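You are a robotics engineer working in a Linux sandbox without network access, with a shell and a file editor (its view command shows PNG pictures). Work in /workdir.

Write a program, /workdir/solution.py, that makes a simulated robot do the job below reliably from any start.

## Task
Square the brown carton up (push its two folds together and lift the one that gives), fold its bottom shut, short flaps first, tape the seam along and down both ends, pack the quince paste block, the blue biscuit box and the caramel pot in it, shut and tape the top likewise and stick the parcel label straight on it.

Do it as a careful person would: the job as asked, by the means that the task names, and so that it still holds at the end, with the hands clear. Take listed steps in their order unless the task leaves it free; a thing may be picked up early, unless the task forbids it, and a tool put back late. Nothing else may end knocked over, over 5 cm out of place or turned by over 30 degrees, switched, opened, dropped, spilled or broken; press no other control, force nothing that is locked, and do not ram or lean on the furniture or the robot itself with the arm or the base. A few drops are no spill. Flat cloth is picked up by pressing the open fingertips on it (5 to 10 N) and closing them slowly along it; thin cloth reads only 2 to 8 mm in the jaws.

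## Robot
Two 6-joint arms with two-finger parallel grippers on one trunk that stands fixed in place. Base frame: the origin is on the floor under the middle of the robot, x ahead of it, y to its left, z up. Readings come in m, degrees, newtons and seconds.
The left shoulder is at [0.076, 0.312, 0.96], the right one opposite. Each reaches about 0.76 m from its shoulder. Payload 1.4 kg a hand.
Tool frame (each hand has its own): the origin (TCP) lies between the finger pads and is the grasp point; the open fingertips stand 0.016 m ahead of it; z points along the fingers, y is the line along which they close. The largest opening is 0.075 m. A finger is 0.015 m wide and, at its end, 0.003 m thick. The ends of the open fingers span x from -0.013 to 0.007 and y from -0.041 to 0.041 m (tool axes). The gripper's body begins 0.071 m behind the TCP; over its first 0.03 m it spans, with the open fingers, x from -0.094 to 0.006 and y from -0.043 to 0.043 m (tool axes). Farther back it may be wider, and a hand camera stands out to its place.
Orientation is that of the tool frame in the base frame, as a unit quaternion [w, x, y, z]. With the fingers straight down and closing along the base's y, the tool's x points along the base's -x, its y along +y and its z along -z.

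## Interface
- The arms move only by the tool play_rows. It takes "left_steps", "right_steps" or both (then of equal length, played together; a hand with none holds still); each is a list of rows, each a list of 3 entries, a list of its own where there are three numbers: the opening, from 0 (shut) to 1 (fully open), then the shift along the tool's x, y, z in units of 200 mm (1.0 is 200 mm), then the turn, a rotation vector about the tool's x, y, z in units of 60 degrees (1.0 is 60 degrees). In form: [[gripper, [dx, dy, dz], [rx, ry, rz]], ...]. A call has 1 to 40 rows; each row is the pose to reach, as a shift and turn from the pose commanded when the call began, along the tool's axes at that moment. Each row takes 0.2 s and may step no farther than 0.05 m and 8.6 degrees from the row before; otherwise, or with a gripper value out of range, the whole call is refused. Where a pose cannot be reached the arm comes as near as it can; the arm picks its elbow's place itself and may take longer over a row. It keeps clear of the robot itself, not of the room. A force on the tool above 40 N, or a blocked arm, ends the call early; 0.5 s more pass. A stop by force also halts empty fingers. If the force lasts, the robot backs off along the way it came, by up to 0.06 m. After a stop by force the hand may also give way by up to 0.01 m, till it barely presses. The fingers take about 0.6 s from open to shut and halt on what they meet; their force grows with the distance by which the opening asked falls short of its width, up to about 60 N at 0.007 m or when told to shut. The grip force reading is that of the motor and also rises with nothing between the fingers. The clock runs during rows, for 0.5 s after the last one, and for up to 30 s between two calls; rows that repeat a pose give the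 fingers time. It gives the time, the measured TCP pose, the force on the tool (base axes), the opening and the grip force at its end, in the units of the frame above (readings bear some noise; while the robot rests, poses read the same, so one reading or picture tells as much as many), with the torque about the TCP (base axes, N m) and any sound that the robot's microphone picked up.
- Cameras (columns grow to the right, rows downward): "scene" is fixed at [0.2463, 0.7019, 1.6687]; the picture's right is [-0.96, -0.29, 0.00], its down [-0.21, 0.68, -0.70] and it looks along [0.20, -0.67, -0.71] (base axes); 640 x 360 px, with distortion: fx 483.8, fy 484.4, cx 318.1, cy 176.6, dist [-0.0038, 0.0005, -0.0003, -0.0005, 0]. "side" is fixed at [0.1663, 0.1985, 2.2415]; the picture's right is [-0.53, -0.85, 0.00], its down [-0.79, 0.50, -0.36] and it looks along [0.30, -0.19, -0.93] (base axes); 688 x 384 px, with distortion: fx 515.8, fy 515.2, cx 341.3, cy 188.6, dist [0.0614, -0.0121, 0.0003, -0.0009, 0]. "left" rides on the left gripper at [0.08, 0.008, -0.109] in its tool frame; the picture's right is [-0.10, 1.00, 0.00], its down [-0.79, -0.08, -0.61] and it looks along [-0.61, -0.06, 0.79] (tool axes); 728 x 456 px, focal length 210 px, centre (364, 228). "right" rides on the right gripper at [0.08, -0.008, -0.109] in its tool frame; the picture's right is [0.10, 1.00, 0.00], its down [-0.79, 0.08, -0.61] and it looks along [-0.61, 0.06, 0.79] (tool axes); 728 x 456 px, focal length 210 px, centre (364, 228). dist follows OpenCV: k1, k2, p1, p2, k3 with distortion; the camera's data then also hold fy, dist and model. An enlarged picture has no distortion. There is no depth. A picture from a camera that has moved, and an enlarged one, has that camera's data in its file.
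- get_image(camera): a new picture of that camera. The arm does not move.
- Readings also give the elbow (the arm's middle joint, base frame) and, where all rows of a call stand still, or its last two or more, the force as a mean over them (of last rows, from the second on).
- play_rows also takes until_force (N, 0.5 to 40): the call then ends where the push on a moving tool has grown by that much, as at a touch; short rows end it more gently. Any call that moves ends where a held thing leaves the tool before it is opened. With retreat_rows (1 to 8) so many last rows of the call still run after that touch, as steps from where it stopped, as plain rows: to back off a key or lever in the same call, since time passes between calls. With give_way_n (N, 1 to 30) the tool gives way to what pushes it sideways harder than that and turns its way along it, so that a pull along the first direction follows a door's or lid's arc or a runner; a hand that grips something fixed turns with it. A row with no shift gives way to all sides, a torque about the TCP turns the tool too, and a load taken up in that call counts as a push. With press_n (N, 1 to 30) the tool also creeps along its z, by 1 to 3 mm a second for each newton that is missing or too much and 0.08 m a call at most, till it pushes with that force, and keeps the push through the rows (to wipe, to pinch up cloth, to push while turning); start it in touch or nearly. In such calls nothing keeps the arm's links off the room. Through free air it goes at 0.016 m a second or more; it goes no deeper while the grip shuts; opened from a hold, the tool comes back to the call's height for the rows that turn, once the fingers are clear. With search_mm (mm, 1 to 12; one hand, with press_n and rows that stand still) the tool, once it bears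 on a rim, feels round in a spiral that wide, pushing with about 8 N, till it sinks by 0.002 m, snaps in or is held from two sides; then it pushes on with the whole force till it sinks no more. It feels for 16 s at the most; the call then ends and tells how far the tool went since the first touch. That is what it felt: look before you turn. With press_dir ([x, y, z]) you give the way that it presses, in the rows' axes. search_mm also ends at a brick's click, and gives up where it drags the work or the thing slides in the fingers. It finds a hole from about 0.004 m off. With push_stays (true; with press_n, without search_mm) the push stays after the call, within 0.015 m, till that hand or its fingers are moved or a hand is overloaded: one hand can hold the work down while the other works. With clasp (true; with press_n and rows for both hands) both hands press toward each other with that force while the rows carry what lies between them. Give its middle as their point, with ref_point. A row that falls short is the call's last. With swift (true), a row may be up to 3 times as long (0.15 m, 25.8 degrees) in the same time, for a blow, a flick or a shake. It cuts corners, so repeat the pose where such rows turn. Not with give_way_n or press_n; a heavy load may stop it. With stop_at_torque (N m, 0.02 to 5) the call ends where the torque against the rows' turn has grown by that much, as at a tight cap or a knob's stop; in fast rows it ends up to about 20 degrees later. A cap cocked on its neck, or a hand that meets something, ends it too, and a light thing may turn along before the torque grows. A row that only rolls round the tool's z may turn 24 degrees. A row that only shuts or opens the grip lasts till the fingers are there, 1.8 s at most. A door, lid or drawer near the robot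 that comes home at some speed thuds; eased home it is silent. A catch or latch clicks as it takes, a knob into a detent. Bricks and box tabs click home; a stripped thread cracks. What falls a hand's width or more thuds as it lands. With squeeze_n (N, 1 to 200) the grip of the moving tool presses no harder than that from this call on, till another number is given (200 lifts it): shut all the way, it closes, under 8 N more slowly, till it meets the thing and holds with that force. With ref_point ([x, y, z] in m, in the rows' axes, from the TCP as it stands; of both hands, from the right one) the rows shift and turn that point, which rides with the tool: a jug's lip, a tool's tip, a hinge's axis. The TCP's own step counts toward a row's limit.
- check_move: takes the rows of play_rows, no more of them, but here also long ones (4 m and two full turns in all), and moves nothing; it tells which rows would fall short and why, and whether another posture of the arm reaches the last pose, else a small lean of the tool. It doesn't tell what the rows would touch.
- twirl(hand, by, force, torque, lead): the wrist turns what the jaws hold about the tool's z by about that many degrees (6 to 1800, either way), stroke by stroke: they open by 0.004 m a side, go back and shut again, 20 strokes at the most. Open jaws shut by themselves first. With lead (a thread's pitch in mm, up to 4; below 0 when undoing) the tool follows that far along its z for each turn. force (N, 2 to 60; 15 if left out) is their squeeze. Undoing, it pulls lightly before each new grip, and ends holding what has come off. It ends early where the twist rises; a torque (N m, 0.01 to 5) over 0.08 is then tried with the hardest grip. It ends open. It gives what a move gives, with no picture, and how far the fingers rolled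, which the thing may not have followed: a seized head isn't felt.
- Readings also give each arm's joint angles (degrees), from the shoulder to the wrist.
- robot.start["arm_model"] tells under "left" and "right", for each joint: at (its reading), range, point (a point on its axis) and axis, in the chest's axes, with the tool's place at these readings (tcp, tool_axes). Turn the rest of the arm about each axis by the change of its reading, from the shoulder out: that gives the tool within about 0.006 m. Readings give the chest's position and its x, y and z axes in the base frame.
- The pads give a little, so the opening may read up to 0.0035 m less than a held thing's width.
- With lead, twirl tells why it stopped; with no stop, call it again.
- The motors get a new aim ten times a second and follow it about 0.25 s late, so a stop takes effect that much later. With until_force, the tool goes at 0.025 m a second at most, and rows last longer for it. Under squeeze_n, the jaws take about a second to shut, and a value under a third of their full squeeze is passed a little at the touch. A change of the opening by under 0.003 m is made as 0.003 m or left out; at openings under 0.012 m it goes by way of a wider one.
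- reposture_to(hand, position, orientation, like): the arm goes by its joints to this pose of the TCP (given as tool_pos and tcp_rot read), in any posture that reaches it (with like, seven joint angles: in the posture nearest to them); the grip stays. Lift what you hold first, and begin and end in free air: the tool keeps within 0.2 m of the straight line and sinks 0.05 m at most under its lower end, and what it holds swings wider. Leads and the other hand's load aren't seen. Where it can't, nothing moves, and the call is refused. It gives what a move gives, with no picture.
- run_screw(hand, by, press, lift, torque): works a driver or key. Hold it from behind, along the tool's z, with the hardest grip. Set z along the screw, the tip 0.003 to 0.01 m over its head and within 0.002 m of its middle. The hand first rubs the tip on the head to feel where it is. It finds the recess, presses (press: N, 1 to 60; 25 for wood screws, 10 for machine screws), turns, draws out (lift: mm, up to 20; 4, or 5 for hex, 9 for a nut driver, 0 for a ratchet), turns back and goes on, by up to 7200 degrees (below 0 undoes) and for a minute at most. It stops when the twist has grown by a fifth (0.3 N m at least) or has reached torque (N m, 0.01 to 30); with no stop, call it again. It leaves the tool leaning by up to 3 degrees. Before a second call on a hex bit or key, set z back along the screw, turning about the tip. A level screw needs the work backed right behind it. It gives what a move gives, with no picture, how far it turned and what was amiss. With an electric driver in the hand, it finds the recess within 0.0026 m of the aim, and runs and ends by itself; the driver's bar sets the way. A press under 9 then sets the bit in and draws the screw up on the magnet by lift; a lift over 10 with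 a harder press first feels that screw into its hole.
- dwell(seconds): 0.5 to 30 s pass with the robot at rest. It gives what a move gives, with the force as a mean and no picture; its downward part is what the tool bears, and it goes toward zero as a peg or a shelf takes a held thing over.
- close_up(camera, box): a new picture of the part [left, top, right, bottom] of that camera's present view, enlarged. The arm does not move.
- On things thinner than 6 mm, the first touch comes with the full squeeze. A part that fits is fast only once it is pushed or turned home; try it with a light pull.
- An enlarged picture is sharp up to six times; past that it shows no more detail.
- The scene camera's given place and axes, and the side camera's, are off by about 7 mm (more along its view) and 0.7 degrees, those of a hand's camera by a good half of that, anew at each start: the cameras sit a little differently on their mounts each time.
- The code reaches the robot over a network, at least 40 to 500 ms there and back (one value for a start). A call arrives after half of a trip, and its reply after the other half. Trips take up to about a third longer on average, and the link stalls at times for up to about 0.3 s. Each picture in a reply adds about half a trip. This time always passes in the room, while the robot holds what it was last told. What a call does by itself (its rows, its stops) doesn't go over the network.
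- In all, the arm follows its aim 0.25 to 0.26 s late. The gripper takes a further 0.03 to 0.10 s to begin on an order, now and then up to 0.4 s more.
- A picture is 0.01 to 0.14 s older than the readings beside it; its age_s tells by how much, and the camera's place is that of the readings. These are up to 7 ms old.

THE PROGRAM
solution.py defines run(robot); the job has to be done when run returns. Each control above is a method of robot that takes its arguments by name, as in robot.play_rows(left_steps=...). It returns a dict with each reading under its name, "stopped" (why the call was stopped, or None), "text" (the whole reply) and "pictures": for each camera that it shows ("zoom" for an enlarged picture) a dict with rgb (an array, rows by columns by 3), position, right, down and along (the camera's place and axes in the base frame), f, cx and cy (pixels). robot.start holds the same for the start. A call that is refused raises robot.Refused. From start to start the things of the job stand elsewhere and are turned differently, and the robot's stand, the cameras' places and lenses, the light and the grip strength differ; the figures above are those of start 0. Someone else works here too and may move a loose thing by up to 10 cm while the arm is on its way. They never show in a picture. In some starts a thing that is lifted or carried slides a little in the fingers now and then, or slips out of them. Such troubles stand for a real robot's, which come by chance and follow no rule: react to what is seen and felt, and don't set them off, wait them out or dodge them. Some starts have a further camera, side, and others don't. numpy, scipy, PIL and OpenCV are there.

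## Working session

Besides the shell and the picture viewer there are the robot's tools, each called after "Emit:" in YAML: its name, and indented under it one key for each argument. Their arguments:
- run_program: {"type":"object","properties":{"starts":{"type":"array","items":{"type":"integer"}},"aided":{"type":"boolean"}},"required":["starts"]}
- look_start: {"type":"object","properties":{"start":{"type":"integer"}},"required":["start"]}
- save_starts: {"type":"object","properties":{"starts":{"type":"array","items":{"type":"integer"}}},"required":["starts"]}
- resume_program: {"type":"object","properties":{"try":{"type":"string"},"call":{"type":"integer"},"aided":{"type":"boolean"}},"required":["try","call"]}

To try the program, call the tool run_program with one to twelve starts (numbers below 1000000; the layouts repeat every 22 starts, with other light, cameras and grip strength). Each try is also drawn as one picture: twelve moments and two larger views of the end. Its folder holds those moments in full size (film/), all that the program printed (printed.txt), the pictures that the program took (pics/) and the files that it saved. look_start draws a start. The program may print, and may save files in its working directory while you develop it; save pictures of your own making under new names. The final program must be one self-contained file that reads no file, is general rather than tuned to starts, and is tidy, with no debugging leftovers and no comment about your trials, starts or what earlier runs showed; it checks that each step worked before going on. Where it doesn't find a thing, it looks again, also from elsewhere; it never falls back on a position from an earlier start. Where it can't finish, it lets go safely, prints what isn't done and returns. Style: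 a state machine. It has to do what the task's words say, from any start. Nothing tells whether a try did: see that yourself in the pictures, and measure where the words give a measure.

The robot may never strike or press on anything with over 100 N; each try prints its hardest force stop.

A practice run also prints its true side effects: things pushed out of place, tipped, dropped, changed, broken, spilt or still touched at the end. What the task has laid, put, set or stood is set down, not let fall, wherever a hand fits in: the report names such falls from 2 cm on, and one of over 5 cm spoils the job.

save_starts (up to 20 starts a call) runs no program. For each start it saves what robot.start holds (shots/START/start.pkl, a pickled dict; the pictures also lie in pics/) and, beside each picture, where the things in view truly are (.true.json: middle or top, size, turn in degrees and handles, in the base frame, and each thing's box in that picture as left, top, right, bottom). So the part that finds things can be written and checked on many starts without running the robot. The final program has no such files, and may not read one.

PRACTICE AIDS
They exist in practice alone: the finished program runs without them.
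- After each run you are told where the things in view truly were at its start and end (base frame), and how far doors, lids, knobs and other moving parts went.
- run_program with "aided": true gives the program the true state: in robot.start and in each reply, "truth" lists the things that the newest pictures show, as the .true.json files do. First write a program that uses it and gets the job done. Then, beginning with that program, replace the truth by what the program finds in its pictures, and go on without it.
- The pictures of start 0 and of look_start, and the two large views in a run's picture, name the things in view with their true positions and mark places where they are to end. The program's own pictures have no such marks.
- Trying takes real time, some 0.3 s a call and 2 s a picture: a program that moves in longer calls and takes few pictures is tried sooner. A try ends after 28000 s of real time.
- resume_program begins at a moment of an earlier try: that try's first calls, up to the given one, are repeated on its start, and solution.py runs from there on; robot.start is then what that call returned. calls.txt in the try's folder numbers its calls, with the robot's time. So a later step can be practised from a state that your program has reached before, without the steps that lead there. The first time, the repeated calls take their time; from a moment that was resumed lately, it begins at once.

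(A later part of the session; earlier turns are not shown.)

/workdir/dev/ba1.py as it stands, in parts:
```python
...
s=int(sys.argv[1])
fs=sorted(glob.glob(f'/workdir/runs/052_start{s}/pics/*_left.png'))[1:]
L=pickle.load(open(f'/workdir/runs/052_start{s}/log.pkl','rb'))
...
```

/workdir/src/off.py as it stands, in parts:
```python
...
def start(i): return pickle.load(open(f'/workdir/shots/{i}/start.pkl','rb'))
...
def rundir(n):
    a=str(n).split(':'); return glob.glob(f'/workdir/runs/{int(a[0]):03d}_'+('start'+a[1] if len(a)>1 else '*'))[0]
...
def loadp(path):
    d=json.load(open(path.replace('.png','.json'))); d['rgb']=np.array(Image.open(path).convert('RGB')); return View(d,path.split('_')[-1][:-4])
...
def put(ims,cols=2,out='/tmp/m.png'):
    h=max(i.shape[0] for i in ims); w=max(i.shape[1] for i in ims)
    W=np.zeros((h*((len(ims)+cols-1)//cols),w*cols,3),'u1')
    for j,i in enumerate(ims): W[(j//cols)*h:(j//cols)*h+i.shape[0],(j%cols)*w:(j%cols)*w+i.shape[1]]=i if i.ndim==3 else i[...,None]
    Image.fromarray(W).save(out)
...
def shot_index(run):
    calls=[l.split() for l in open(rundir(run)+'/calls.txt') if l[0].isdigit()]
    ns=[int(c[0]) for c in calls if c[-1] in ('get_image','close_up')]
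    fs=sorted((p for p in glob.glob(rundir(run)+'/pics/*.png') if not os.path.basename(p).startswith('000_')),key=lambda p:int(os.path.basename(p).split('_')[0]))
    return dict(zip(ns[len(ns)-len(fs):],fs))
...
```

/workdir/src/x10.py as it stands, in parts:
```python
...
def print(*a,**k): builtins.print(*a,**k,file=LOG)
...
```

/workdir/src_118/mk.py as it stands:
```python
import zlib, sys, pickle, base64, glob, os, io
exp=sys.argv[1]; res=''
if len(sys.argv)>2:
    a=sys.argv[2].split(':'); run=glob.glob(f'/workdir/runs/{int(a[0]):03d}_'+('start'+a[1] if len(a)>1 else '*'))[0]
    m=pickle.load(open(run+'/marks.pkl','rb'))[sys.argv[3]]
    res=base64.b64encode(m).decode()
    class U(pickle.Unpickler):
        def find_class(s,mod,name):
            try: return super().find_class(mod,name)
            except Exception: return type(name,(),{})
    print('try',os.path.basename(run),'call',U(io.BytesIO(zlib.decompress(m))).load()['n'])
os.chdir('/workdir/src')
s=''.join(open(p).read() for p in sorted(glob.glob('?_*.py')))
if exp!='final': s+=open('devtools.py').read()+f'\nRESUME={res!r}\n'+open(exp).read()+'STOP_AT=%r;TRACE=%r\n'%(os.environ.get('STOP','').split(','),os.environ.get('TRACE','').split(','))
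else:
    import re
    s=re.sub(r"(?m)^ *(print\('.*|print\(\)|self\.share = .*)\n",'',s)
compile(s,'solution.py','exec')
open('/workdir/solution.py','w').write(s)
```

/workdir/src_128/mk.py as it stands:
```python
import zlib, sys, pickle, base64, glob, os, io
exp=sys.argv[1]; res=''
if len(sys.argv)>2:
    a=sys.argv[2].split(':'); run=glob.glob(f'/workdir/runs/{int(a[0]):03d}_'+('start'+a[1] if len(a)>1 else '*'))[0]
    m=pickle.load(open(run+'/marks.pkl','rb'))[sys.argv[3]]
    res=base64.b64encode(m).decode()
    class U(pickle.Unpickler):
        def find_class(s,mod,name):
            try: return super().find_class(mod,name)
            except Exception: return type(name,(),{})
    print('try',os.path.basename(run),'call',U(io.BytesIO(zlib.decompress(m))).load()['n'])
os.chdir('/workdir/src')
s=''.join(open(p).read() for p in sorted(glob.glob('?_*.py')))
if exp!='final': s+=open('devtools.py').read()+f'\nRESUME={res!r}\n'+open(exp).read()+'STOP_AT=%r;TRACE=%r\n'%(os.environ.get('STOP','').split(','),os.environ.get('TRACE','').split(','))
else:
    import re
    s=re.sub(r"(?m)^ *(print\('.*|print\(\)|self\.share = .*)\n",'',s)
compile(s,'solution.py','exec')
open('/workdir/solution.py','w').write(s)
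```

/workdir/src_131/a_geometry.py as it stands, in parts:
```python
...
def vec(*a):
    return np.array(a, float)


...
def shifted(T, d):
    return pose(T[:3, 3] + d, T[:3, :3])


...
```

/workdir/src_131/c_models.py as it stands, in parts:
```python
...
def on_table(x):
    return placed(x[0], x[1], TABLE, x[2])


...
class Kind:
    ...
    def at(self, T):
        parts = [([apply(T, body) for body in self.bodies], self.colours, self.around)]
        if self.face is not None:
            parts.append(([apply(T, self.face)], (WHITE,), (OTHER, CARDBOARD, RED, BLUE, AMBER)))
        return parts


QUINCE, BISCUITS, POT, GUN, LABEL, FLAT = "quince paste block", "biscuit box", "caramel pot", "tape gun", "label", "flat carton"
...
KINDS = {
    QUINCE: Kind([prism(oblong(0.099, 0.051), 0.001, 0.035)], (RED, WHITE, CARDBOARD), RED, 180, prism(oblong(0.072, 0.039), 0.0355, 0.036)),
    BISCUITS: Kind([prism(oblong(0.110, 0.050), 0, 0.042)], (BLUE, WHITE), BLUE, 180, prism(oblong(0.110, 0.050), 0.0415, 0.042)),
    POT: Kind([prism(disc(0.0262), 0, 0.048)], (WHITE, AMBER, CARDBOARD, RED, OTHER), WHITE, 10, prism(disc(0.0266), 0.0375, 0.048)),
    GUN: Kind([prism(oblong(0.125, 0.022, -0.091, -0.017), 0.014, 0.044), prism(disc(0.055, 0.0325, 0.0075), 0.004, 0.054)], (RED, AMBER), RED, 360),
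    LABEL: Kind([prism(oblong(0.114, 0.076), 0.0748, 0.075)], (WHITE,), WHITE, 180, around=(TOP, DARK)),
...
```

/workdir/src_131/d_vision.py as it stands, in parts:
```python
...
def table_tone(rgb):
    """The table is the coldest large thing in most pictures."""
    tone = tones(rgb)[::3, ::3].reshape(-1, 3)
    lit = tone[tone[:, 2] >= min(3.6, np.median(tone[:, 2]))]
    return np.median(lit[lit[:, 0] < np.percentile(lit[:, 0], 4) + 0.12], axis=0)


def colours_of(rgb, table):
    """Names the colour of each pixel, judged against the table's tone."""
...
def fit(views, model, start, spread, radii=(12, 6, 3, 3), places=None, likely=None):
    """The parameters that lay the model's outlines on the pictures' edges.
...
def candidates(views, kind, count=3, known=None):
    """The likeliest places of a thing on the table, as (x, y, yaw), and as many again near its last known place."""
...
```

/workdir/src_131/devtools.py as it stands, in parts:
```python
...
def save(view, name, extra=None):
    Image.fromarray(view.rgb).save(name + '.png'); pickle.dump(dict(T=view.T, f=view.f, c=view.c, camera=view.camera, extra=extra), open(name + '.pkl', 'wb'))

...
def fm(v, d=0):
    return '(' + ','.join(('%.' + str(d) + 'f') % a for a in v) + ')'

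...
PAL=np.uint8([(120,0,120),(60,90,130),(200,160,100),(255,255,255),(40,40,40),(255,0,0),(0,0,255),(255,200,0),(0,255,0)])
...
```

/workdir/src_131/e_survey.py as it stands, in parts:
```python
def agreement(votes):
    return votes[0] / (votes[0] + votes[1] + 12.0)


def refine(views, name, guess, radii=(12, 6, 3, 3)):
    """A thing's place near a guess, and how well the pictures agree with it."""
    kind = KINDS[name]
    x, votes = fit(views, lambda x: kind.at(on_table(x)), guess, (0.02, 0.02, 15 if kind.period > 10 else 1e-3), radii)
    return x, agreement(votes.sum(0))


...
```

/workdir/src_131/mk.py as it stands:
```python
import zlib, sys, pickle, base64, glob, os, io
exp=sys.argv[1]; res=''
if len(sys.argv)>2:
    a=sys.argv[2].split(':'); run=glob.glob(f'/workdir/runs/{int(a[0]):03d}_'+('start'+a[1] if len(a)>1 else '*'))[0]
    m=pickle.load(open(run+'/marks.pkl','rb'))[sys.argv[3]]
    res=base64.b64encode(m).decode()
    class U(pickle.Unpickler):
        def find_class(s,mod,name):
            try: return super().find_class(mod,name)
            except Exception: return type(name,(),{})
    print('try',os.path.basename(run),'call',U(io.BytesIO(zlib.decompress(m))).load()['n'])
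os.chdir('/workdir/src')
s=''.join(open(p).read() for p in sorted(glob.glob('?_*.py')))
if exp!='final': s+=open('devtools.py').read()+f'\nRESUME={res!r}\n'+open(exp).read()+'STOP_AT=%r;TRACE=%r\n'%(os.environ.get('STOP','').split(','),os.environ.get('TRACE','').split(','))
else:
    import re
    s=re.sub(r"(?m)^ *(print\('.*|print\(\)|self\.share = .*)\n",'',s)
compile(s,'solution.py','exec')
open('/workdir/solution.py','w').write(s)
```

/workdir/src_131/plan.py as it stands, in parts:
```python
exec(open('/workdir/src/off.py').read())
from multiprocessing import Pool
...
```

```bash
cd /workdir/src; cat k_pack.py; sed -n '/^def carrying_way/,$p' g_goods.py | sed -n '14,200p'
```

```text
# ================================================================ turning the carton over and packing it

PACKING = {POT: (-0.066, 0.0), BISCUITS: (0.032, 0.0), QUINCE: (0.032, 0.042)}   # in this order: place along the seam, height above the floor
TURNING_DEPTH, TURNING_WIDTH = 0.066, 0.045                                       # below the rim; between a hand's fingertips


def sideways(hand, tip, inward, camera, tilt):
    """The pose whose fingers point inward and down by the tilt, as far as the wrist can swing."""
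    T = at_point(tip, aim(inward, camera))
    for _ in range(3):
        ahead = unit((apply(T, WRIST_IN_TOOL) - arm_base(hand)) * (1, 1, 0))
        share = max(inward @ ahead, 0.12)
        z = math.sqrt(1 - share ** 2) * side_of(hand) * cross(ahead, Z) + share * ahead - max(math.tan(math.radians(tilt)), 0.3 * share) * Z
        T = at_point(tip, aim(z, camera), vec(-0.003, 0, 0.016))
    return T


def clasping(rig, width):
    """What gives both hands' commands for the long walls on either side of a frame F in the carton."""
    def clasp(F, roll, tilt, push=7.0, gap=0.0):
        stage = {}
        for h in HANDS:
            out = side_of(h) * F[:3, 1]
            T = sideways(h, F[:3, 3] + (SHORT / 2 + CARD + gap) * out, -out, F[:3, :3] @ rot(Y, roll) @ X, tilt)
            stage[h] = rig.order(h, shifted(T, abs(T[:3, 1] @ out) * width / 2 * out), push * (0.07 * Z - out))
        return stage
    return clasp


def cramped(rig, stage):
    """Whether the right wrist would come too near to the robot's body."""
    wrist = chain("right", rig.motors("right", stage["right"]))[0][3] + rig.shift["right"] * X
    return clearance(pose(wrist), vec((0, 0, 0, 0.041)), [ROBOT_BODY]) < 0


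def turning_hold(scene):
    """How far beyond its middle the carton has to be clasped for turning, lest the right wrist be cramped."""
    clasp = clasping(scene.rig, TURNING_WIDTH)
    return next((along for along in (0, 0.007, 0.014, 0.021)
                 if not cramped(scene.rig, clasp(scene.rim() @ pose((along, 0, -TURNING_DEPTH)), 0, 7, 0, 0.022))), 0.028)


def turn_over(scene):
    """Clasps the carton by its long walls, rolls it over in the air and sets it on its taped bottom."""
    rig, clasp, along, x = scene.rig, clasping(scene.rig, TURNING_WIDTH), turning_hold(scene), packing_spot(scene)[0] + 0.01
    first, high = scene.rim() @ pose((along, 0, -TURNING_DEPTH)), pose((0.43, 0, TABLE + 0.185))
    last = pose((x - along, -0.07, TABLE + TURNING_DEPTH + CARD))
    arrive(scene, {h: TURNING_WIDTH for h in HANDS}, **clasp(first, 0, 7, 0, 0.022))
    rig.go(clasp(first, 0, 7, 0), clasp(first, 0, 7), step=0.008)
    rig.go(*[clasp(shifted(blend(first, high, s), 0.015 * sind(180 * s) * Z), 0, 7 - 7 * s) for s in np.linspace(0.1, 1, 10)], step=0.015)
    rig.go(*[clasp(high, roll, 0) for roll in range(10, 181, 10)], turn=6)
    rig.go(*[clasp(blend(high, shifted(last, 0.02 * Z), s), 180, 20 * s) for s in np.linspace(0.2, 1, 5)], step=0.015)
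    rig.go(clasp(shifted(last, -0.003 * Z), 180, 20), step=0.006)
    rig.go(clasp(last, 180, 20, 0), clasp(last, 180, 20, 0, 0.025), step=0.008)
    rig.go(clasp(shifted(last, 0.17 * Z), 180, 30, 0, 0.04))
    scene.box, scene.legs = vec(x, -0.07, 0, scene.box[3], *UPRIGHT), False


def push_end(scene, along):
    """Pushes the packed carton along its seam with the right hand's open fingers on the rim of an end wall."""
    rig, W, sense = scene.rig, scene.rim(), np.sign(along)
    bearing = vec(-0.034 if along > 0 else 0.006, 0, -0.009)

    def pushing(ahead, up=0.0, force=0.0):
        T = W @ at_point((sense * (ahead - LONG / 2 - CARD), 0, up), aim(toward(0, 68), -Z), bearing)
        return rig.order("right", T, sense * force * W[:3, 0], bearing)
    arrive(scene, {"right": 0.075}, right=pushing(-0.035, 0.03))
    rig.move("right", pushing(-0.035), pushing(0, force=3), pushing(abs(along), force=4), step=0.01)
    rig.move("right", pushing(abs(along) - 0.025), pushing(abs(along) - 0.025, 0.12), step=0.015)
    scene.box[:3] += along * W[:3, 0]


def shove(scene, spot):
    """Slides the folded carton toward a spot, either along its seam or across it, between both hands."""
    rig, W, here, clasp = scene.rig, scene.rim(), scene.box[:3], clasping(scene.rig, 0.075)
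    turn = wrap(spot[2] - here[2], 180)
    ways = np.column_stack([toward(here[2]), toward(here[2] + 90 + turn / 2)])
    along, across = np.linalg.solve(ways[:2], (spot - here)[:2])
    lengthwise = abs(along) > min(0.05, max(abs(across), abs(turn) / 300))
    if lengthwise and not scene.legs:
        push_end(scene, along)
        return
    change = ways[:, 0] * along if lengthwise else ways[:, 1] * across + turn * Z
    holds = [pose((x, 0, -0.06 if scene.legs else -0.022)) for x in (0, 0.015, 0.03)]
    hold = next((F for F in holds if not cramped(rig, clasp(W @ F, 90, 50, 0, 0.02))), holds[-1])
    way = [rim_frame(here + s * change, scene.legs) @ hold for s in np.linspace(0, 1, 9)]
    arrive(scene, {h: 0.075 for h in HANDS}, **clasp(way[0], 90, 50, 0, 0.02))
    rig.go(clasp(way[0], 90, 50, 0), *[clasp(F, 90, 50, 6) for F in way], clasp(way[-1], 90, 50, 0), clasp(way[-1], 90, 50, 0, 0.02), step=0.01)
    rig.go(clasp(shifted(way[-1], 0.13 * Z), 90, 50, 0, 0.03))
    scene.box[:3] += change


def shift_open_carton(scene, spot):
    """Slides the open carton to a spot by the middle of a long flap."""
    rig = scene.rig
    carry_by_flap(scene, spot, pose((0.01, 0.072, 0.052), lean_axes(30, 0, 180)))
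    rig.jaws(right=0.03)
    rig.move("right", rig.eased("right", rig.cmd["right"] @ pose(-0.075 * Z)))


def take_again(scene, name, G):
    """Takes hold of a thing that has fallen into the carton, if the hand has room there; returns its frame or None."""
    rig, W, view = scene.rig, scene.rim(), scene.rig.look("left")
    walls = [block(W, middle, size) for s in (-1, 1) for middle, size in (((0, s * (SHORT / 2 + 0.01), -0.015), (LONG, 0.02, HIGH + FLAP)),
                                                                          ((s * (LONG / 2 + 0.01), 0, -HIGH / 2), (0.02, SHORT, HIGH)))]
    play = (vec(LONG, SHORT) - KINDS[name].size[:2]) / 2 + 0.004
    frames = [W @ placed(0, 0, 2 * CARD - HIGH + level, yaw) for level in {0, PACKING[name][1]} for yaw in ([0] if name == POT else range(-48, 49, 4))]
    shifts = (np.arange(-play[0], play[0], 0.003), np.arange(-play[1], play[1], 0.0025), (0,))
    shift, plain, S = max(((*best_shift(view, [KINDS[name].face], F, shifts, 0), F) for F in frames), key=lambda found: found[1])
    S = S @ pose(shift)
    way = [shifted(S @ G, up * Z) for up in (0.1, 0.05, 0.03, 0)]
    print('   inside', fm(1000 * (inv(W) @ S)[:3, 3]), '%.0f %.2f' % (heading((inv(W) @ S)[:3, 0]), plain), true_slide(rig, name, S))
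    if plain < 0.62 or rig.room("left", S @ G) < 1 or min(clearance(T, OPEN_HAND, walls) for T in way) < -0.004:
        return None
    rig.move("left", *[rig.eased("left", T) for T in way[:3]], step=0.015)
    rig.settle(left=way[2])
    rig.move("left", shifted(rig.cmd["left"], -0.03 * Z), step=0.01)
    rig.jaws(GOODS_SQUEEZE, left=0)
    return S


def pack(scene, name):
    """Sets a thing down at its place in the carton; it comes from the table, or from where it has fallen in."""
    rig, (along, level), G = scene.rig, PACKING[name], goods_grip(name, PACKING_TILT[name])
    E = scene.rim() @ pose((along, 0, 2 * CARD - HIGH + level))

    def above(height):
        """The hand's pose with the thing so high over its place; higher up it keeps nearer to the middle."""
        return rig.eased("left", E @ pose((-along * np.interp(height + level, (0.02, 0.12), (0, 0.45)), 0, height)) @ G)
    over = above(0.19 - level)
    if name in scene.places:
        S, _ = take_goods(scene, name, lambda place: next(iter(grasps(rig, name, place, [PACKING_TILT[name]], surroundings(scene, name))), None))
        rig.travel(carrying=True, left=[*[rig.eased("left", shifted(S @ G, up * Z)) for up in (0.04, 0.12, 0.2)], over])
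        scene.confirm_carton(["left"])
        G = present_grip(rig, name, G)
        rig.move("left", above(0.17 - level), above(0.125 - level), above(0.075 - level), above(0.018), step=0.015, carrying=True)
    else:
        rig.travel({"left": 0.075}, left=[rig.eased("left", shifted(over, 0.06 * Z)), over])
        S = take_again(scene, name, G)
        if S is None:
            print(f"The {name} stays as it has fallen into the carton.")
            return
        rig.move("left", rig.eased("left", shifted(S @ G, (E[2, 3] - S[2, 3] + 0.04) * Z)), above(0.04), above(0.018), step=0.015, carrying=True)
    rig.settle(left=above(0.018))
    rig.move("left", shifted(rig.cmd["left"], -0.021 * Z), step=0.008)
    print('   down', fm(1000 * (inv(E) @ rig.tool("left") @ inv(G))[:3, 3]))
    if rig.opening("left") < KINDS[name].size[1] / 2:
        raise Trouble(f"the {name} has slipped out")
    if (inv(E) @ rig.tool("left") @ inv(G))[2, 3] > 0.016:
        raise Trouble(f"the {name} doesn't go down into the carton")
    scene.put_back["left"] = None
    scene.places.pop(name, None)
    rig.jaws(left=0.072)
    rig.move("left", above(0.05), above(0.125 - level), over, step=0.02)

def carry(scene, name, suits):
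    """Takes a thing and carries it over the best free spot that suits(spot, its frame, grip).

    Returns the spot's frame, the grip and the height, or None if there is no such way."""
    rig, plan = scene.rig, {}

    def choose(place):
        for S, G in grasps(rig, name, place, CARRYING_TILTS, surroundings(scene, name))[:6]:
            plan["spot"] = next((spot for spot in free_spots(scene, name, G) if suits(spot, S, G)), None)
            if plan["spot"] is not None:
                return S, G
        return None
    if choose(scene.places[name]) is None:
        return None
    S, G = take_goods(scene, name, choose)
    way, lift = carrying_way(scene, name, S, on_table(plan["spot"]), G)
    print('   carry', name[0], fm(plan["spot"] * (1000, 1000, 1)), lift)
    rig.move("left", *[rig.eased("left", shifted(T @ G, lift * Z)) for T in way], carrying=True)
    return way[-1], G, lift


def set_aside(scene, name, for_packing):
    """Sets a thing beside the work area; tells whether it had a way to do so."""
    held = carry(scene, name, lambda spot, S, G: not for_packing or ready(scene, name, spot, 1))
    if held:
        set_down(scene, name, *held)
    return bool(held)


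def white_side(scene, look):
    """The way that the white face of a box on its side looks."""
    T, (_, thick, high) = on_table(scene.places[look]), KINDS[look].size
    view = max(scene.views(T[:3, 3], 0.1, ["left"]), key=lambda view: abs(unit((view.T - T)[:3, 3]) @ T[:3, 1]))
    side = np.sign((view.T - T)[:3, 3] @ T[:3, 1])
    patch = apply(T, [[(x, side * thick / 2, 0.8 * high) for x in np.linspace(-0.03, 0.03, 15)]])
    return side * T[:3, 1] * (1 if among(colour_at(view, view.project(patch)), (WHITE, CARDBOARD)).mean() > 0.4 else -1)


def lay_flat(scene, name):
    """Tips a box that has fallen on its side back over its lower edge, where there is room for that."""
    rig, look = scene.rig, ON_SIDE[name]
    blocks, white, (_, thick, high) = surroundings(scene, look), white_side(scene, look), KINDS[look].size
    plan = {}

    def suits(spot, S, G, up):
        E, sense = on_table(spot), -np.sign(up @ S[:3, 1])
        plan["tips"] = [E @ turned(inv(E), X, -sense * a, sense * thick / 2 * Y) for a in (15, 30, 44, 58)]
        flat, last = E @ pose(sense * (thick + high) / 2 * Y), plan["tips"][-1] @ E @ G
        return (scene.support(flat[:2, 3]) > 0.04 and clearance(flat, footprint(name), blocks) > 0.02
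                and rig.room("left", last) > 3 and clearance(last, hand_balls(thick + 0.01), blocks + [TABLE_TOP]) > 0.004)
    held = carry(scene, look, lambda *way: suits(*way, white)) or carry(scene, look, lambda *way: suits(*way, -white))
    if not held:
        raise Trouble(f"the {name} can't be laid flat")
    P = lower(scene, look, *held)
    rig.move("left", *[tip @ P for tip in plan["tips"]], turn=5)
    P = plan["tips"][-1] @ P
    P = shifted(P, 0.012 * np.sign(P[2, 1]) * P[:3, 1])
    back = P @ pose(-0.06 * Z)
    rig.jaws(left=thick + 0.008)
    rig.go({"left": P, "width": {"left": thick + 0.032}}, step=0.004)
    rig.move("left", rig.eased("left", back), rig.eased("left", shifted(back, 0.12 * Z)), step=0.012)
    scene.seek(name, look)


def hooks(name, place):
    """Ways to get the fingers' straight edge behind a thing, best first: over its far edge, else round a far corner.

    Each is the hand's pose, the force with which it bears on the thing, and the shift that it gives it."""
    length, width, height = KINDS[name].size
    top, corners = vec(*place[:2], TABLE + height), apply(on_table(place), KINDS[name].bodies[0])
    way = heading(top - arm_base("left"))
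    askew = wrap(place[2] - way, 180)
    edge = width / 2 if name == POT else 1 / max(abs(2 * cosd(askew) / length), abs(2 * sind(askew) / width))
    for pitch in range(54, 23 if name == POT else 29, -2):
        yield at_point(top + edge * toward(way), aim(toward(way, pitch), -Z), STRAIGHT_EDGE - 0.015 * Z), -3 * Z, -0.09 * toward(way)
    sense = math.copysign(1, askew)
    for swing in sense * np.arange(40, -5, -1):
        across = toward(way + swing + 90 * sense)
        corner = vec(*corners[np.argmin(corners @ across), :2], TABLE + 0.026)
        yield at_point(corner, aim(toward(way + swing, 19), across - 0.25 * Z), STRAIGHT_EDGE - 0.006 * Z), across, 0.04 * across - 0.005 * toward(way)


def draw_near(scene, name):
    """Draws a thing that is too far to be taken toward the left shoulder."""
    rig, place, blocks = scene.rig, scene.places[name], scene.obstacles(name) + [TABLE_TOP]
    for T, force, shift in hooks(name, place):
        if rig.room("left", T) > 3 and min(clearance(shifted(T, s * shift), hand_balls(0.014), blocks) for s in (0, 0.5, 1)) > 0.008:
            break
    else:
        raise Trouble(f"the {name} is out of reach")
    print('   draw', fm(T[:3, 2], 2), fm(T[:3, 1], 2))
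    off = -0.014 * unit(force)
    scene.approach(name, "left", 0.014 if force[2] else 0, [rig.eased("left", shifted(T, off + up * Z)) for up in (0.13, 0.04)], 0.025)
    rig.move("left", shifted(T, off), *[rig.order("left", shifted(T, s * shift), force) for s in np.linspace(0, 1, 4)], step=0.006)
    rig.move("left", *[rig.eased("left", shifted(T, shift + off + up * Z)) for up in (0, 0.1)], step=0.015)
    scene.places[name] = place + shift
    for other in scene.goods():
        if norm(scene.places[other][:2] - scene.places[name][:2]) < 0.13:
            scene.seek(other)


def bring_near(scene, name):
    """Draws a thing nearer, or first sets aside what is in its way."""
    for other in scene.goods(name):
        in_lane = clearance(on_table(scene.places[other]), footprint(other), lanes(scene, other)) < 0.012
        if in_lane and (set_aside(scene, other, True) or set_aside(scene, other, False)):
            return
    draw_near(scene, name)


def make_ready(scene, name):
    """Brings a thing toward a place from where it can be packed, or else moves its nearest neighbour."""
    if set_aside(scene, name, True):
        return
    if far_away(scene, name) > 0:
        return bring_near(scene, name)
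    nearest = sorted(scene.goods(), key=lambda other: norm(scene.places[other][:2] - scene.places[name][:2]))
    if not any(set_aside(scene, other, False) for other in nearest):
        raise Trouble(f"the {name} can't be taken where it is")


def clear_table(scene):
    """Sets the goods beside the work area; where there is room, so that they can be taken for packing."""
    for _ in range(16):
        todo = sorted(GOODS, key=lambda name: -scene.places[name][1])
        waiting = [name for name in todo if not out_of_way(scene, name, scene.places[name])]
        if not waiting:
            for name in todo:
                if not ready(scene, name, scene.places[name]):
                    set_aside(scene, name, True)
            return
        if any(set_aside(scene, name, True) for name in waiting) or any(set_aside(scene, name, False) for name in waiting):
            continue
        far = max(waiting, key=lambda name: far_away(scene, name))
        if far_away(scene, far) > 0:
            bring_near(scene, far)
        elif not any(set_aside(scene, name, False) for name in todo[::-1] if name not in waiting):
            break
    raise Trouble("the goods are still in the way")
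```

```bash
cd /workdir/runs/133_start159; ls film; python3 -c "
from PIL import Image
import glob
f=sorted(glob.glob('film/*.png'))
m=Image.new('RGB',(1280,720))
for i,n in enumerate(f[5:9]): m.paste(Image.open(n).convert('RGB').resize((640,360)),(i%2*640,i//2*360))
m.save('/tmp/m2.png')"; grep -n "can't\|at trouble" -B8 -A10 ../132_start149/log.txt | cut -c1-200
```

```text
00_0s.png
01_43s.png
02_108s.png
03_176s.png
04_296s.png
05_460s.png
06_626s.png
07_659s.png
08_719s.png
09_781s.png
10_1017s.png
11_1204s.png
63-MARK pack334 t549
64-   confirm (-1,3,0) 0.94 (-1,2,0) 0.95
65-   grip b (1,-1,-6) 0.74 T(1,-0,-6)tilt5
66-   down (-0,-1,-0)
67-   box (424,14,89,90,-0,-36,-1,-37) e (-3,-2,-0,-0,1,-1,1,5)  a0.96
68-   goods c(-62,-3,-72)y86 t0 b(29,-1,-75)y-1 t3
69-MARK pack358 t579
70-
71:   at trouble L p(535,349,915) e(2,1,-1) 0.2d F(5,1,1) o72.4 | R p(314,-339,1095) e(0,-0,1) 0.1d F(1,0,0) o0.0
72- T: sq89.9 bb=90 ft=-1 lt=-37 rb=90 rt=-36 p(424,14,793) x(0.00,0.00,1.00) y(-0.03,-1.00,0.00)
73:pack: the quince paste block can't be taken where it is
74-MARK recover374 t600
75-   Q(586,413,1)e(-0,-2,-0)
76-   box (424,14,89,90,-0,-36,-1,-37) e (-4,0,-0,-0,1,2,0,0)  a0.96
77-   goods c(-62,-3,-72)y86 t0 b(29,-1,-75)y-1 t3
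78-MARK bring384 t603
79-   carry q (540,335,180) 0.02
80-   grip q (-9,1,-0) 0.70 T(-3,-2,7)tilt2
81-   box (424,14,89,90,-0,-36,-1,-37) e (-4,0,-0,-0,1,2,0,-1)  a0.96
82-   goods c(-62,-3,-72)y86 t0 b(29,-1,-75)y-1 t3
83-MARK pack409 t630
```

View /tmp/m2.png

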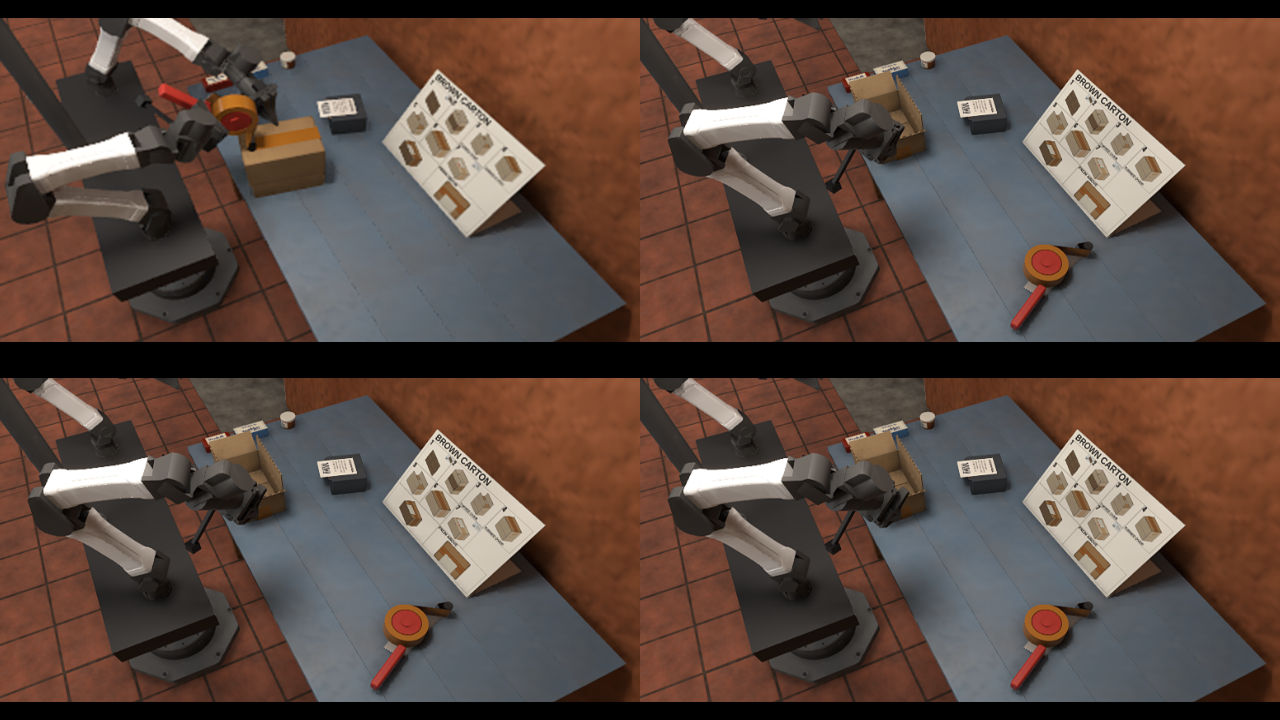

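```bash
cd /workdir/src; cat > /tmp/h3.py <<'E'
exec(open('/workdir/src/off.py').read())
I=shot_index('133:159'); calls={int(l.split()[0]):l.split() for l in open(rundir('133:159')+'/calls.txt') if l[0].isdigit()}
ns=[n for n in I if 615<float(calls[n][1])<830]
print(' '.join('%d:%s:%s'%(n,calls[n][1],os.path.basename(I[n])[4:6]) for n in ns))
L=[n for n in ns if 'left' in I[n]][:24]
out=[]
for n in L:
    im=cv2.resize(np.array(Image.open(I[n]).convert('RGB')),(320,200),interpolation=cv2.INTER_AREA); cv2.putText(im,'%d %s'%(n,calls[n][1]),(2,14),0,0.5,(255,255,0),1); out.append(im)
put(out,6)
E
python3 /tmp/h3.py; sed -n '/    def see/,/    def approach/p' f_scene.py
```

```text
370:622.9:sc 371:623.2:ri 372:623.5:le 373:623.7:si 376:625.8:sc 377:626.2:ri 378:626.5:le 379:626.7:si 382:629.0:sc 383:629.3:ri 384:629.6:le 385:629.9:si 388:632.1:zo 389:632.4:le 390:632.6:ri 392:636.2:le 395:640.3:sc 396:640.6:ri 397:640.9:le 398:641.2:si 410:656.4:sc 411:656.7:ri 412:657.0:le 413:657.3:si 416:659.4:sc 417:659.7:ri 418:660.0:le 419:660.2:si 422:662.5:sc 423:662.9:ri 424:663.1:le 425:663.4:si 428:665.7:zo 429:666.0:le 430:666.3:ri 432:670.2:le 437:674.5:le 442:683.4:le 450:691.7:le 452:694.7:zo 453:695.0:le 454:695.3:ri 456:698.8:le 459:703.0:sc 460:703.2:ri 461:703.5:le 462:703.8:si 474:718.9:sc 475:719.2:ri 476:719.5:le 477:719.8:si 480:721.9:sc 481:722.2:ri 482:722.5:le 483:722.9:si 486:725.2:sc 487:725.5:ri 488:725.7:le 489:726.0:si 492:728.3:zo 493:728.5:le 494:728.8:ri 496:732.3:le 501:736.9:le 504:741.6:sc 505:741.9:ri 506:742.3:le 507:742.6:si 510:746.9:le 512:748.5:le 516:757.5:zo 517:757.8:le 518:758.1:le 525:771.2:zo 526:771.4:le 527:771.8:ri 529:774.6:le 534:779.1:le 539:789.4:zo 540:789.6:le 541:790.0:le 547:802.6:zo 548:802.8:le 549:803.1:ri 551:806.0:le 554:808.5:le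 559:819.6:zo 560:819.8:le 561:820.1:le
    def see(self, name, views, *other_looks):
        """Updates a thing's place from the views; returns the one of its looks that fits best, or None."""
        others = {other: place for other, place in self.places.items() if other not in (name, *other_looks)}
        bodies = [apply(on_table(place), body) for other, place in others.items() for body in KINDS[other].bodies]
        views = [view.beside(bodies + (lying(self.tube) if self.box is None else standing(self.box, self.legs))) for view in views]
        found = {look: find(views, look, others.values(), self.places.get(look)) for look in (name, *other_looks)}
        look = max(found, key=lambda look: found[look][1])
        if found[look][0] is None:
            return None
        self.places = {**others, look: found[look][0]}
        return look

    def approach(self, name, hand, width, way, within=0.012):
    def seek(self, name, *other_looks):
        """Looks for a thing with all cameras, from one posture after another."""
        self.home()
        views = []
        for q in [None, *POSTURES[[6, 0, 3, 5, 4]]]:
            if q is not None:
                self.rig.travel(**{h: self.rig.true_pose(h, q) for h in HANDS})
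            views += [self.rig.look(camera) for camera in self.rig.cameras]
            if self.see(name, views, *other_looks):
                return self.home()
        self.home()
        if not any(self.see(name, [view for view in views if view.camera == h], *other_looks) for h in HANDS):
            raise Trouble(f"the {name} is not to be seen")

    def goods(self, but=None):
        """The goods that lie flat on the table."""
        return [name for name in GOODS if name in self.places and name != but]

    def obstacles(self, but=None):
        blocks = []
        for name, place in self.places.items():
            T, corners = on_table(place), np.concatenate(KINDS[name].bodies)
            if name == LABEL:
                T = on_table((*place[:2], wrap(place[2], 180)))
                blocks.append(block(T, (0.026, 0, 0.037), (0.122, 0.12, 0.075)))
            if name != but:
                blocks.append(block(T, (corners.min(0) + corners.max(0)) / 2, KINDS[name].size))
        return blocks

    # ---- the carton

    def fit_carton(self, views, expected, radii=(30, 15, 8, 4, 3)):
        """The lying tube's or the standing carton's values near the expected ones, and how well the pictures agree."""
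        if len(expected) == 4:
            x, votes = fit(views, lambda x: [(lying(x), (CARDBOARD,), (TOP,))], expected, (0.025, 0.025, 9, 10), radii)
        else:
            x, votes = fit(views, lambda x: [(standing(x, self.legs), (CARDBOARD,), (TOP, WHITE))], expected,
                           (0.02, 0.02, 8, 3, 8, 8, 8, 8), radii)
        return x, agreement(votes[0])

    def carton_views(self, hands=HANDS, wider=0.0):
        if self.box is None:
            return self.views(apply(on_table(self.tube), (0, 0, 0.05)), 0.22 + wider, hands)
        return self.views(self.rim()[:3, 3] - 0.04 * Z, 0.19 + wider, hands)

    def find_carton(self):
        """Sees where the carton is and how far it is folded; returns the views."""
        known = self.tube if self.box is None else self.box
        shapes = [known] + ([vec(*known[:3], corner) for corner in (2, 45, 90)] if self.box is None else
                            [vec(*known[:4], *flaps) for flaps in FLAP_STATES if abs(flaps[1] - known[5::2].mean()) < 45])
        self.home()
        views = self.carton_views()
        for attempt, posture in enumerate([None, None, *POSTURES[[8, 1, 4]]]):
            if posture is not None:
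                self.rig.travel(**{h: self.rig.true_pose(h, posture) for h in HANDS})
            if attempt:
                views = self.carton_views(wider=0.13) + views[1:]
            moves = itertools.product(*[np.arange(-0.12, 0.13, 0.04)] * 2, (-25, 0, 25)) if attempt else [(0, 0, 0)]
            fits = [(*self.fit_carton(views[:3], shape + np.pad(move, (0, len(shape) - 3))), shape is known) for move in moves for shape in shapes]
            x, share = self.fit_carton(views, max(fits, key=lambda f: f[1] + 0.04 * f[2])[0])
            if share > (0.7 if attempt else 0.85):
                self.tube, self.box = (x, None) if self.box is None else (None, x)
                self.share = share, attempt
                if posture is not None:
                    self.home()
                return views
        raise Trouble("the carton is not to be seen")

    def confirm_carton(self, hands):
        """Makes sure, while these hands are on their way to it, that the carton is where it was seen."""
        known, views = self.tube if self.box is None else self.box, self.carton_views(hands)
        (seen, share), (close, close_share) = self.fit_carton(views, known), self.fit_carton(views, known, (8, 4, 3))
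        print('   confirm', fm((seen - known)[:3] * (1000, 1000, 1)), '%.2f' % share, fm((close - known)[:3] * (1000, 1000, 1)), '%.2f' % close_share)
        if not near(close if close_share > max(0.6, share - 0.03) else seen, known, 0.012, 6):
            raise Trouble("the carton has moved")

    def rim(self):
        return rim_frame(self.box, self.legs)
```

View /tmp/m.png

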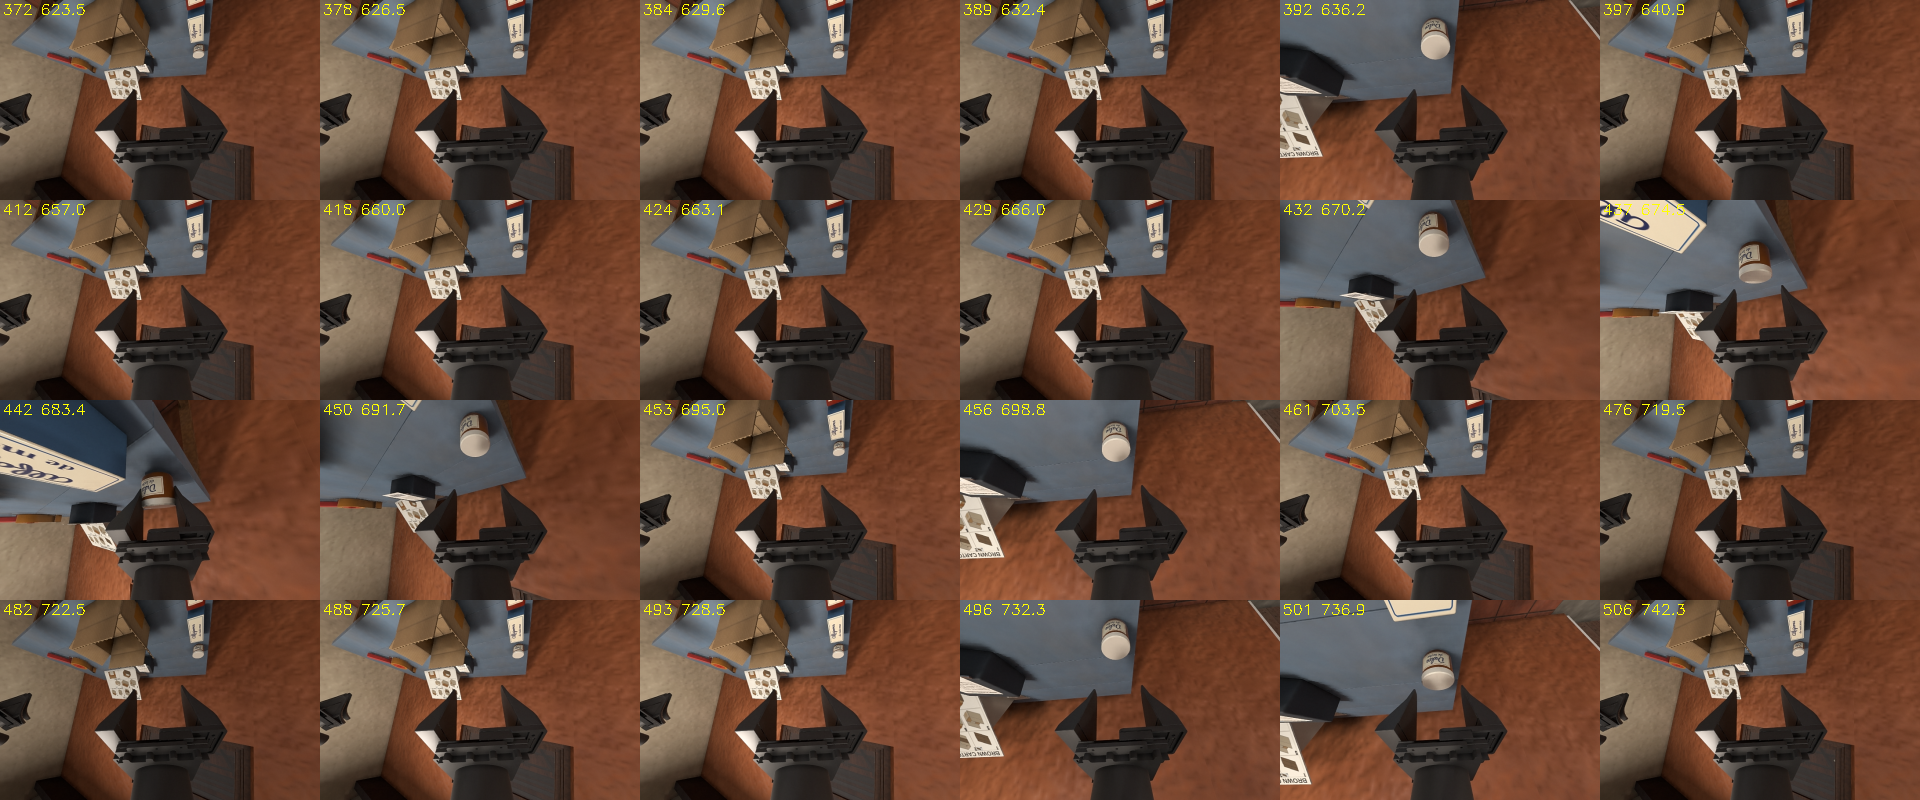

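```bash
cd /workdir/src; grep -n "^def find(" -A32 ?_*.py | cut -d- -f3-; grep -n "^def agreement" -A5 ?_*.py | cut -d- -f3-; sed -n 1,52p c_models.py; cat > /tmp/h4.py <<'E'
exec(open('/workdir/src/off.py').read())
I=shot_index('133:159')
P=sorted(glob.glob(rundir('133:159')+'/pics/*_left.png'))[1:10]
tone=np.median([table_tone(loadp(p).rgb) for p in P],axis=0); print(tone)
out=[]
for n in (392,432,456,496,501,510,512,397):
    v=loadp(I[n]); c=colours_of(v.rgb,tone)
    out+=[np.vstack([v.rgb[20:230,240:480],PAL[c][20:230,240:480]])]
put(out,8)
E
python3 /tmp/h4.py
```

```text
e_survey.py:13:def find(views, name, taken, known=None):
    """A thing's place as (x, y, yaw), or None, and how well the pictures agree; a known place is tried first."""
    if known is not None:
        place, share = refine(views, name, known)
        if share > 0.55:
            return place, share
    tries = [refine(views, name, guess) for guess in candidates(views, KINDS[name], 8 if known is None else 4, known)]
    tries = [(place, share) for place, share in tries if share > 0.6 and all(norm(place[:2] - other[:2]) > 0.035 for other in taken)]
    return max(tries, key=lambda found: found[1], default=(None, 0))


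# ================================================================ calibration
# The joints stand some degrees off their readings. Things of known size, seen from several
# postures, fit all pictures only with the right offsets, which gives these and the cameras' true places.

POSTURES = np.array([(-3, -12, 104, 57, 81, -15), (29, -7, 110, 59, 90, -56), (40, -12, 134, 26, 128, 45), (14, 38, 63, 64, 89, -20),
                     (9, 27, 62, 55, 72, 35), (-13, 40, 48, 70, 55, -35), (-30, -2, 110, 60, 52, 20), (-3, -8, 89, 51, 68, -75),
                     (7, -28, 102, 61, 80, -5), (25, 5, 80, 62, 105, 70)], float)


class Calibration:
    """Fits the joints' offsets, the arms' feet and the cameras' mounts to a set of views."""

    def __init__(self, views):
        self.views = views
        self.cameras = sorted({view.camera for view in views})
        self.sagged = [None if view.joints is None else view.joints + sag(view.camera, view.joints) for view in views]
        self.seat = {view.camera: view.seat for view in views}
        self.spread = np.concatenate([vec(0.7, 0.5, 0.6, 3, 2.5, 2.5)] * 2 + [vec(15, 8, 6, 15, 8, 6)] +
                                     [vec(2, 2, 3.5, 0.25, 0.25, 0.25) * (1 if c in HANDS else 1.7) for c in self.cameras])
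        self.x = np.zeros(len(self.spread))

    def unpack(self, x):
e_survey.py:2:def agreement(votes):
    return votes[0] / (votes[0] + votes[1] + 12.0)


def refine(views, name, guess, radii=(12, 6, 3, 3)):
    """A thing's place near a guess, and how well the pictures agree with it."""

# ================================================================ the things

TABLE = 0.74
OTHER, TOP, CARDBOARD, WHITE, DARK, RED, BLUE, AMBER, UNSEEN = range(9)   # colours; TOP is the table's


def on_table(x):
    return placed(x[0], x[1], TABLE, x[2])


def prism(outline, low, high):
    return np.array([(x, y, z) for z in (low, high) for x, y in outline])


def oblong(length, width, x=0.0, y=0.0):
    return [(x + a * length / 2, y + b * width / 2) for a, b in ((1, 1), (-1, 1), (-1, -1), (1, -1))]


def disc(radius, x=0.0, y=0.0):
    return [(x + radius * cosd(a), y + radius * sind(a)) for a in range(0, 360, 18)]


class Kind:
    """What a thing looks like: convex bodies over its place on the table, its colours, the one that tells it, and its white face."""

    def __init__(self, bodies, colours, telling, period, face=None, around=(TOP,)):
        self.bodies, self.colours, self.telling, self.period, self.face, self.around = bodies, colours, telling, period, face, around
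        self.size = np.ptp(np.concatenate(bodies), axis=0)

    def at(self, T):
        parts = [([apply(T, body) for body in self.bodies], self.colours, self.around)]
        if self.face is not None:
            parts.append(([apply(T, self.face)], (WHITE,), (OTHER, CARDBOARD, RED, BLUE, AMBER)))
        return parts


QUINCE, BISCUITS, POT, GUN, LABEL, FLAT = "quince paste block", "biscuit box", "caramel pot", "tape gun", "label", "flat carton"
GOODS = (QUINCE, BISCUITS, POT)
ON_SIDE = {name: name + " on its side" for name in (QUINCE, BISCUITS)}
KINDS = {
    QUINCE: Kind([prism(oblong(0.099, 0.051), 0.001, 0.035)], (RED, WHITE, CARDBOARD), RED, 180, prism(oblong(0.072, 0.039), 0.0355, 0.036)),
    BISCUITS: Kind([prism(oblong(0.110, 0.050), 0, 0.042)], (BLUE, WHITE), BLUE, 180, prism(oblong(0.110, 0.050), 0.0415, 0.042)),
    POT: Kind([prism(disc(0.0262), 0, 0.048)], (WHITE, AMBER, CARDBOARD, RED, OTHER), WHITE, 10, prism(disc(0.0266), 0.0375, 0.048)),
    GUN: Kind([prism(oblong(0.125, 0.022, -0.091, -0.017), 0.014, 0.044), prism(disc(0.055, 0.0325, 0.0075), 0.004, 0.054)], (RED, AMBER), RED, 360),
    LABEL: Kind([prism(oblong(0.114, 0.076), 0.0748, 0.075)], (WHITE,), WHITE, 180, around=(TOP, DARK)),
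    ON_SIDE[QUINCE]: Kind([prism(oblong(0.099, 0.035), 0.001, 0.051)], (RED, WHITE, CARDBOARD), RED, 180),
    ON_SIDE[BISCUITS]: Kind([prism(oblong(0.110, 0.042), 0, 0.050)], (BLUE, WHITE), BLUE, 180),
}

# The carton's frame lies in the middle of the squared tube: x from bottom to top, y from the right wall
# to the left one, z from the front wall, which lies on the table at first, to the back wall.
[-0.1351 -0.0664  4.728 ]
```

View /tmp/m.png

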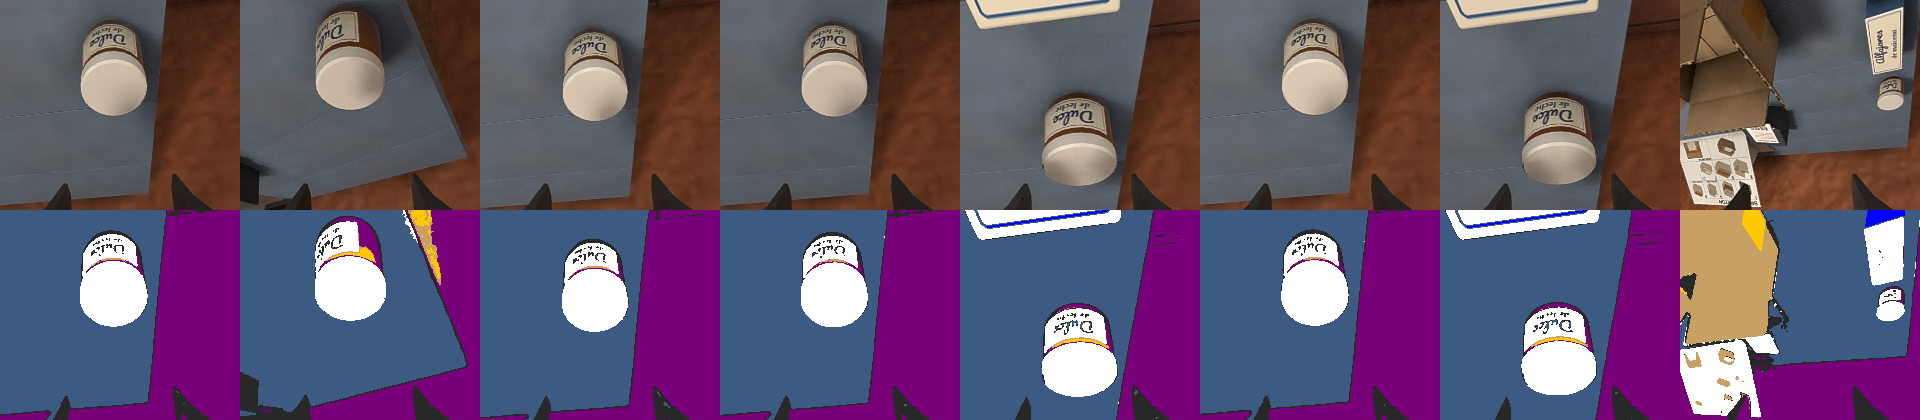

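```bash
cd /workdir/src; sed -n 1,12p e_survey.py; STOP=clear,drag,square python3 mk.py x8.py; cat >> /tmp/h4.py <<'E'
s0=start(0)
for n in (392,432,456,496,501,510,512):
    v=loadp(I[n]); v.colours=colours_of(v.rgb,tone)
    best=None
    for g in candidates([v],KINDS[POT],4):
        T0=v.T.copy()
        x,votes=fit([v],lambda x:KINDS[POT].at(shifted(on_table((*x[:2],0)),x[2]*Z)),vec(*g[:2],0),(0.02,0.02,0.01))
        if best is None or votes[0][0]>best[1][0][0]: best=x,votes
    print(n,fm(1000*best[0]),best[1].tolist(),'%.2f'%agreement(best[1][0]),'%.2f'%refine([v],POT,vec(*best[0][:2],0))[1])
E
python3 /tmp/h4.py
```

```text
def agreement(votes):
    return votes[0] / (votes[0] + votes[1] + 12.0)


def refine(views, name, guess, radii=(12, 6, 3, 3)):
    """A thing's place near a guess, and how well the pictures agree with it."""
    kind = KINDS[name]
    x, votes = fit(views, lambda x: kind.at(on_table(x)), guess, (0.02, 0.02, 15 if kind.period > 10 else 1e-3), radii)
    return x, agreement(votes.sum(0))


[-0.1351 -0.0664  4.728 ]
392 (659,304,-9) [[46.0, 0.0], [11.0, 2.0]] 0.79 0.61
432 (663,297,-11) [[52.0, 3.0], [10.0, 6.0]] 0.78 0.47
456 (658,302,-9) [[46.0, 0.0], [12.0, 1.0]] 0.79 0.59
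496 (659,303,-9) [[50.0, 0.0], [12.0, 1.0]] 0.81 0.56
501 (876,-343,4) [[8.0, 14.0], [0.0, 16.0]] 0.24 0.16
510 (658,304,-9) [[49.0, 0.0], [12.0, 1.0]] 0.80 0.54
512 (867,-331,6) [[8.0, 13.0], [0.0, 15.0]] 0.24 0.17
```

```bash
cd /workdir/src; cp -r /workdir/src /workdir/src_138; STOP=spread python3 mk.py x8.py
```

```text
(no output)
```

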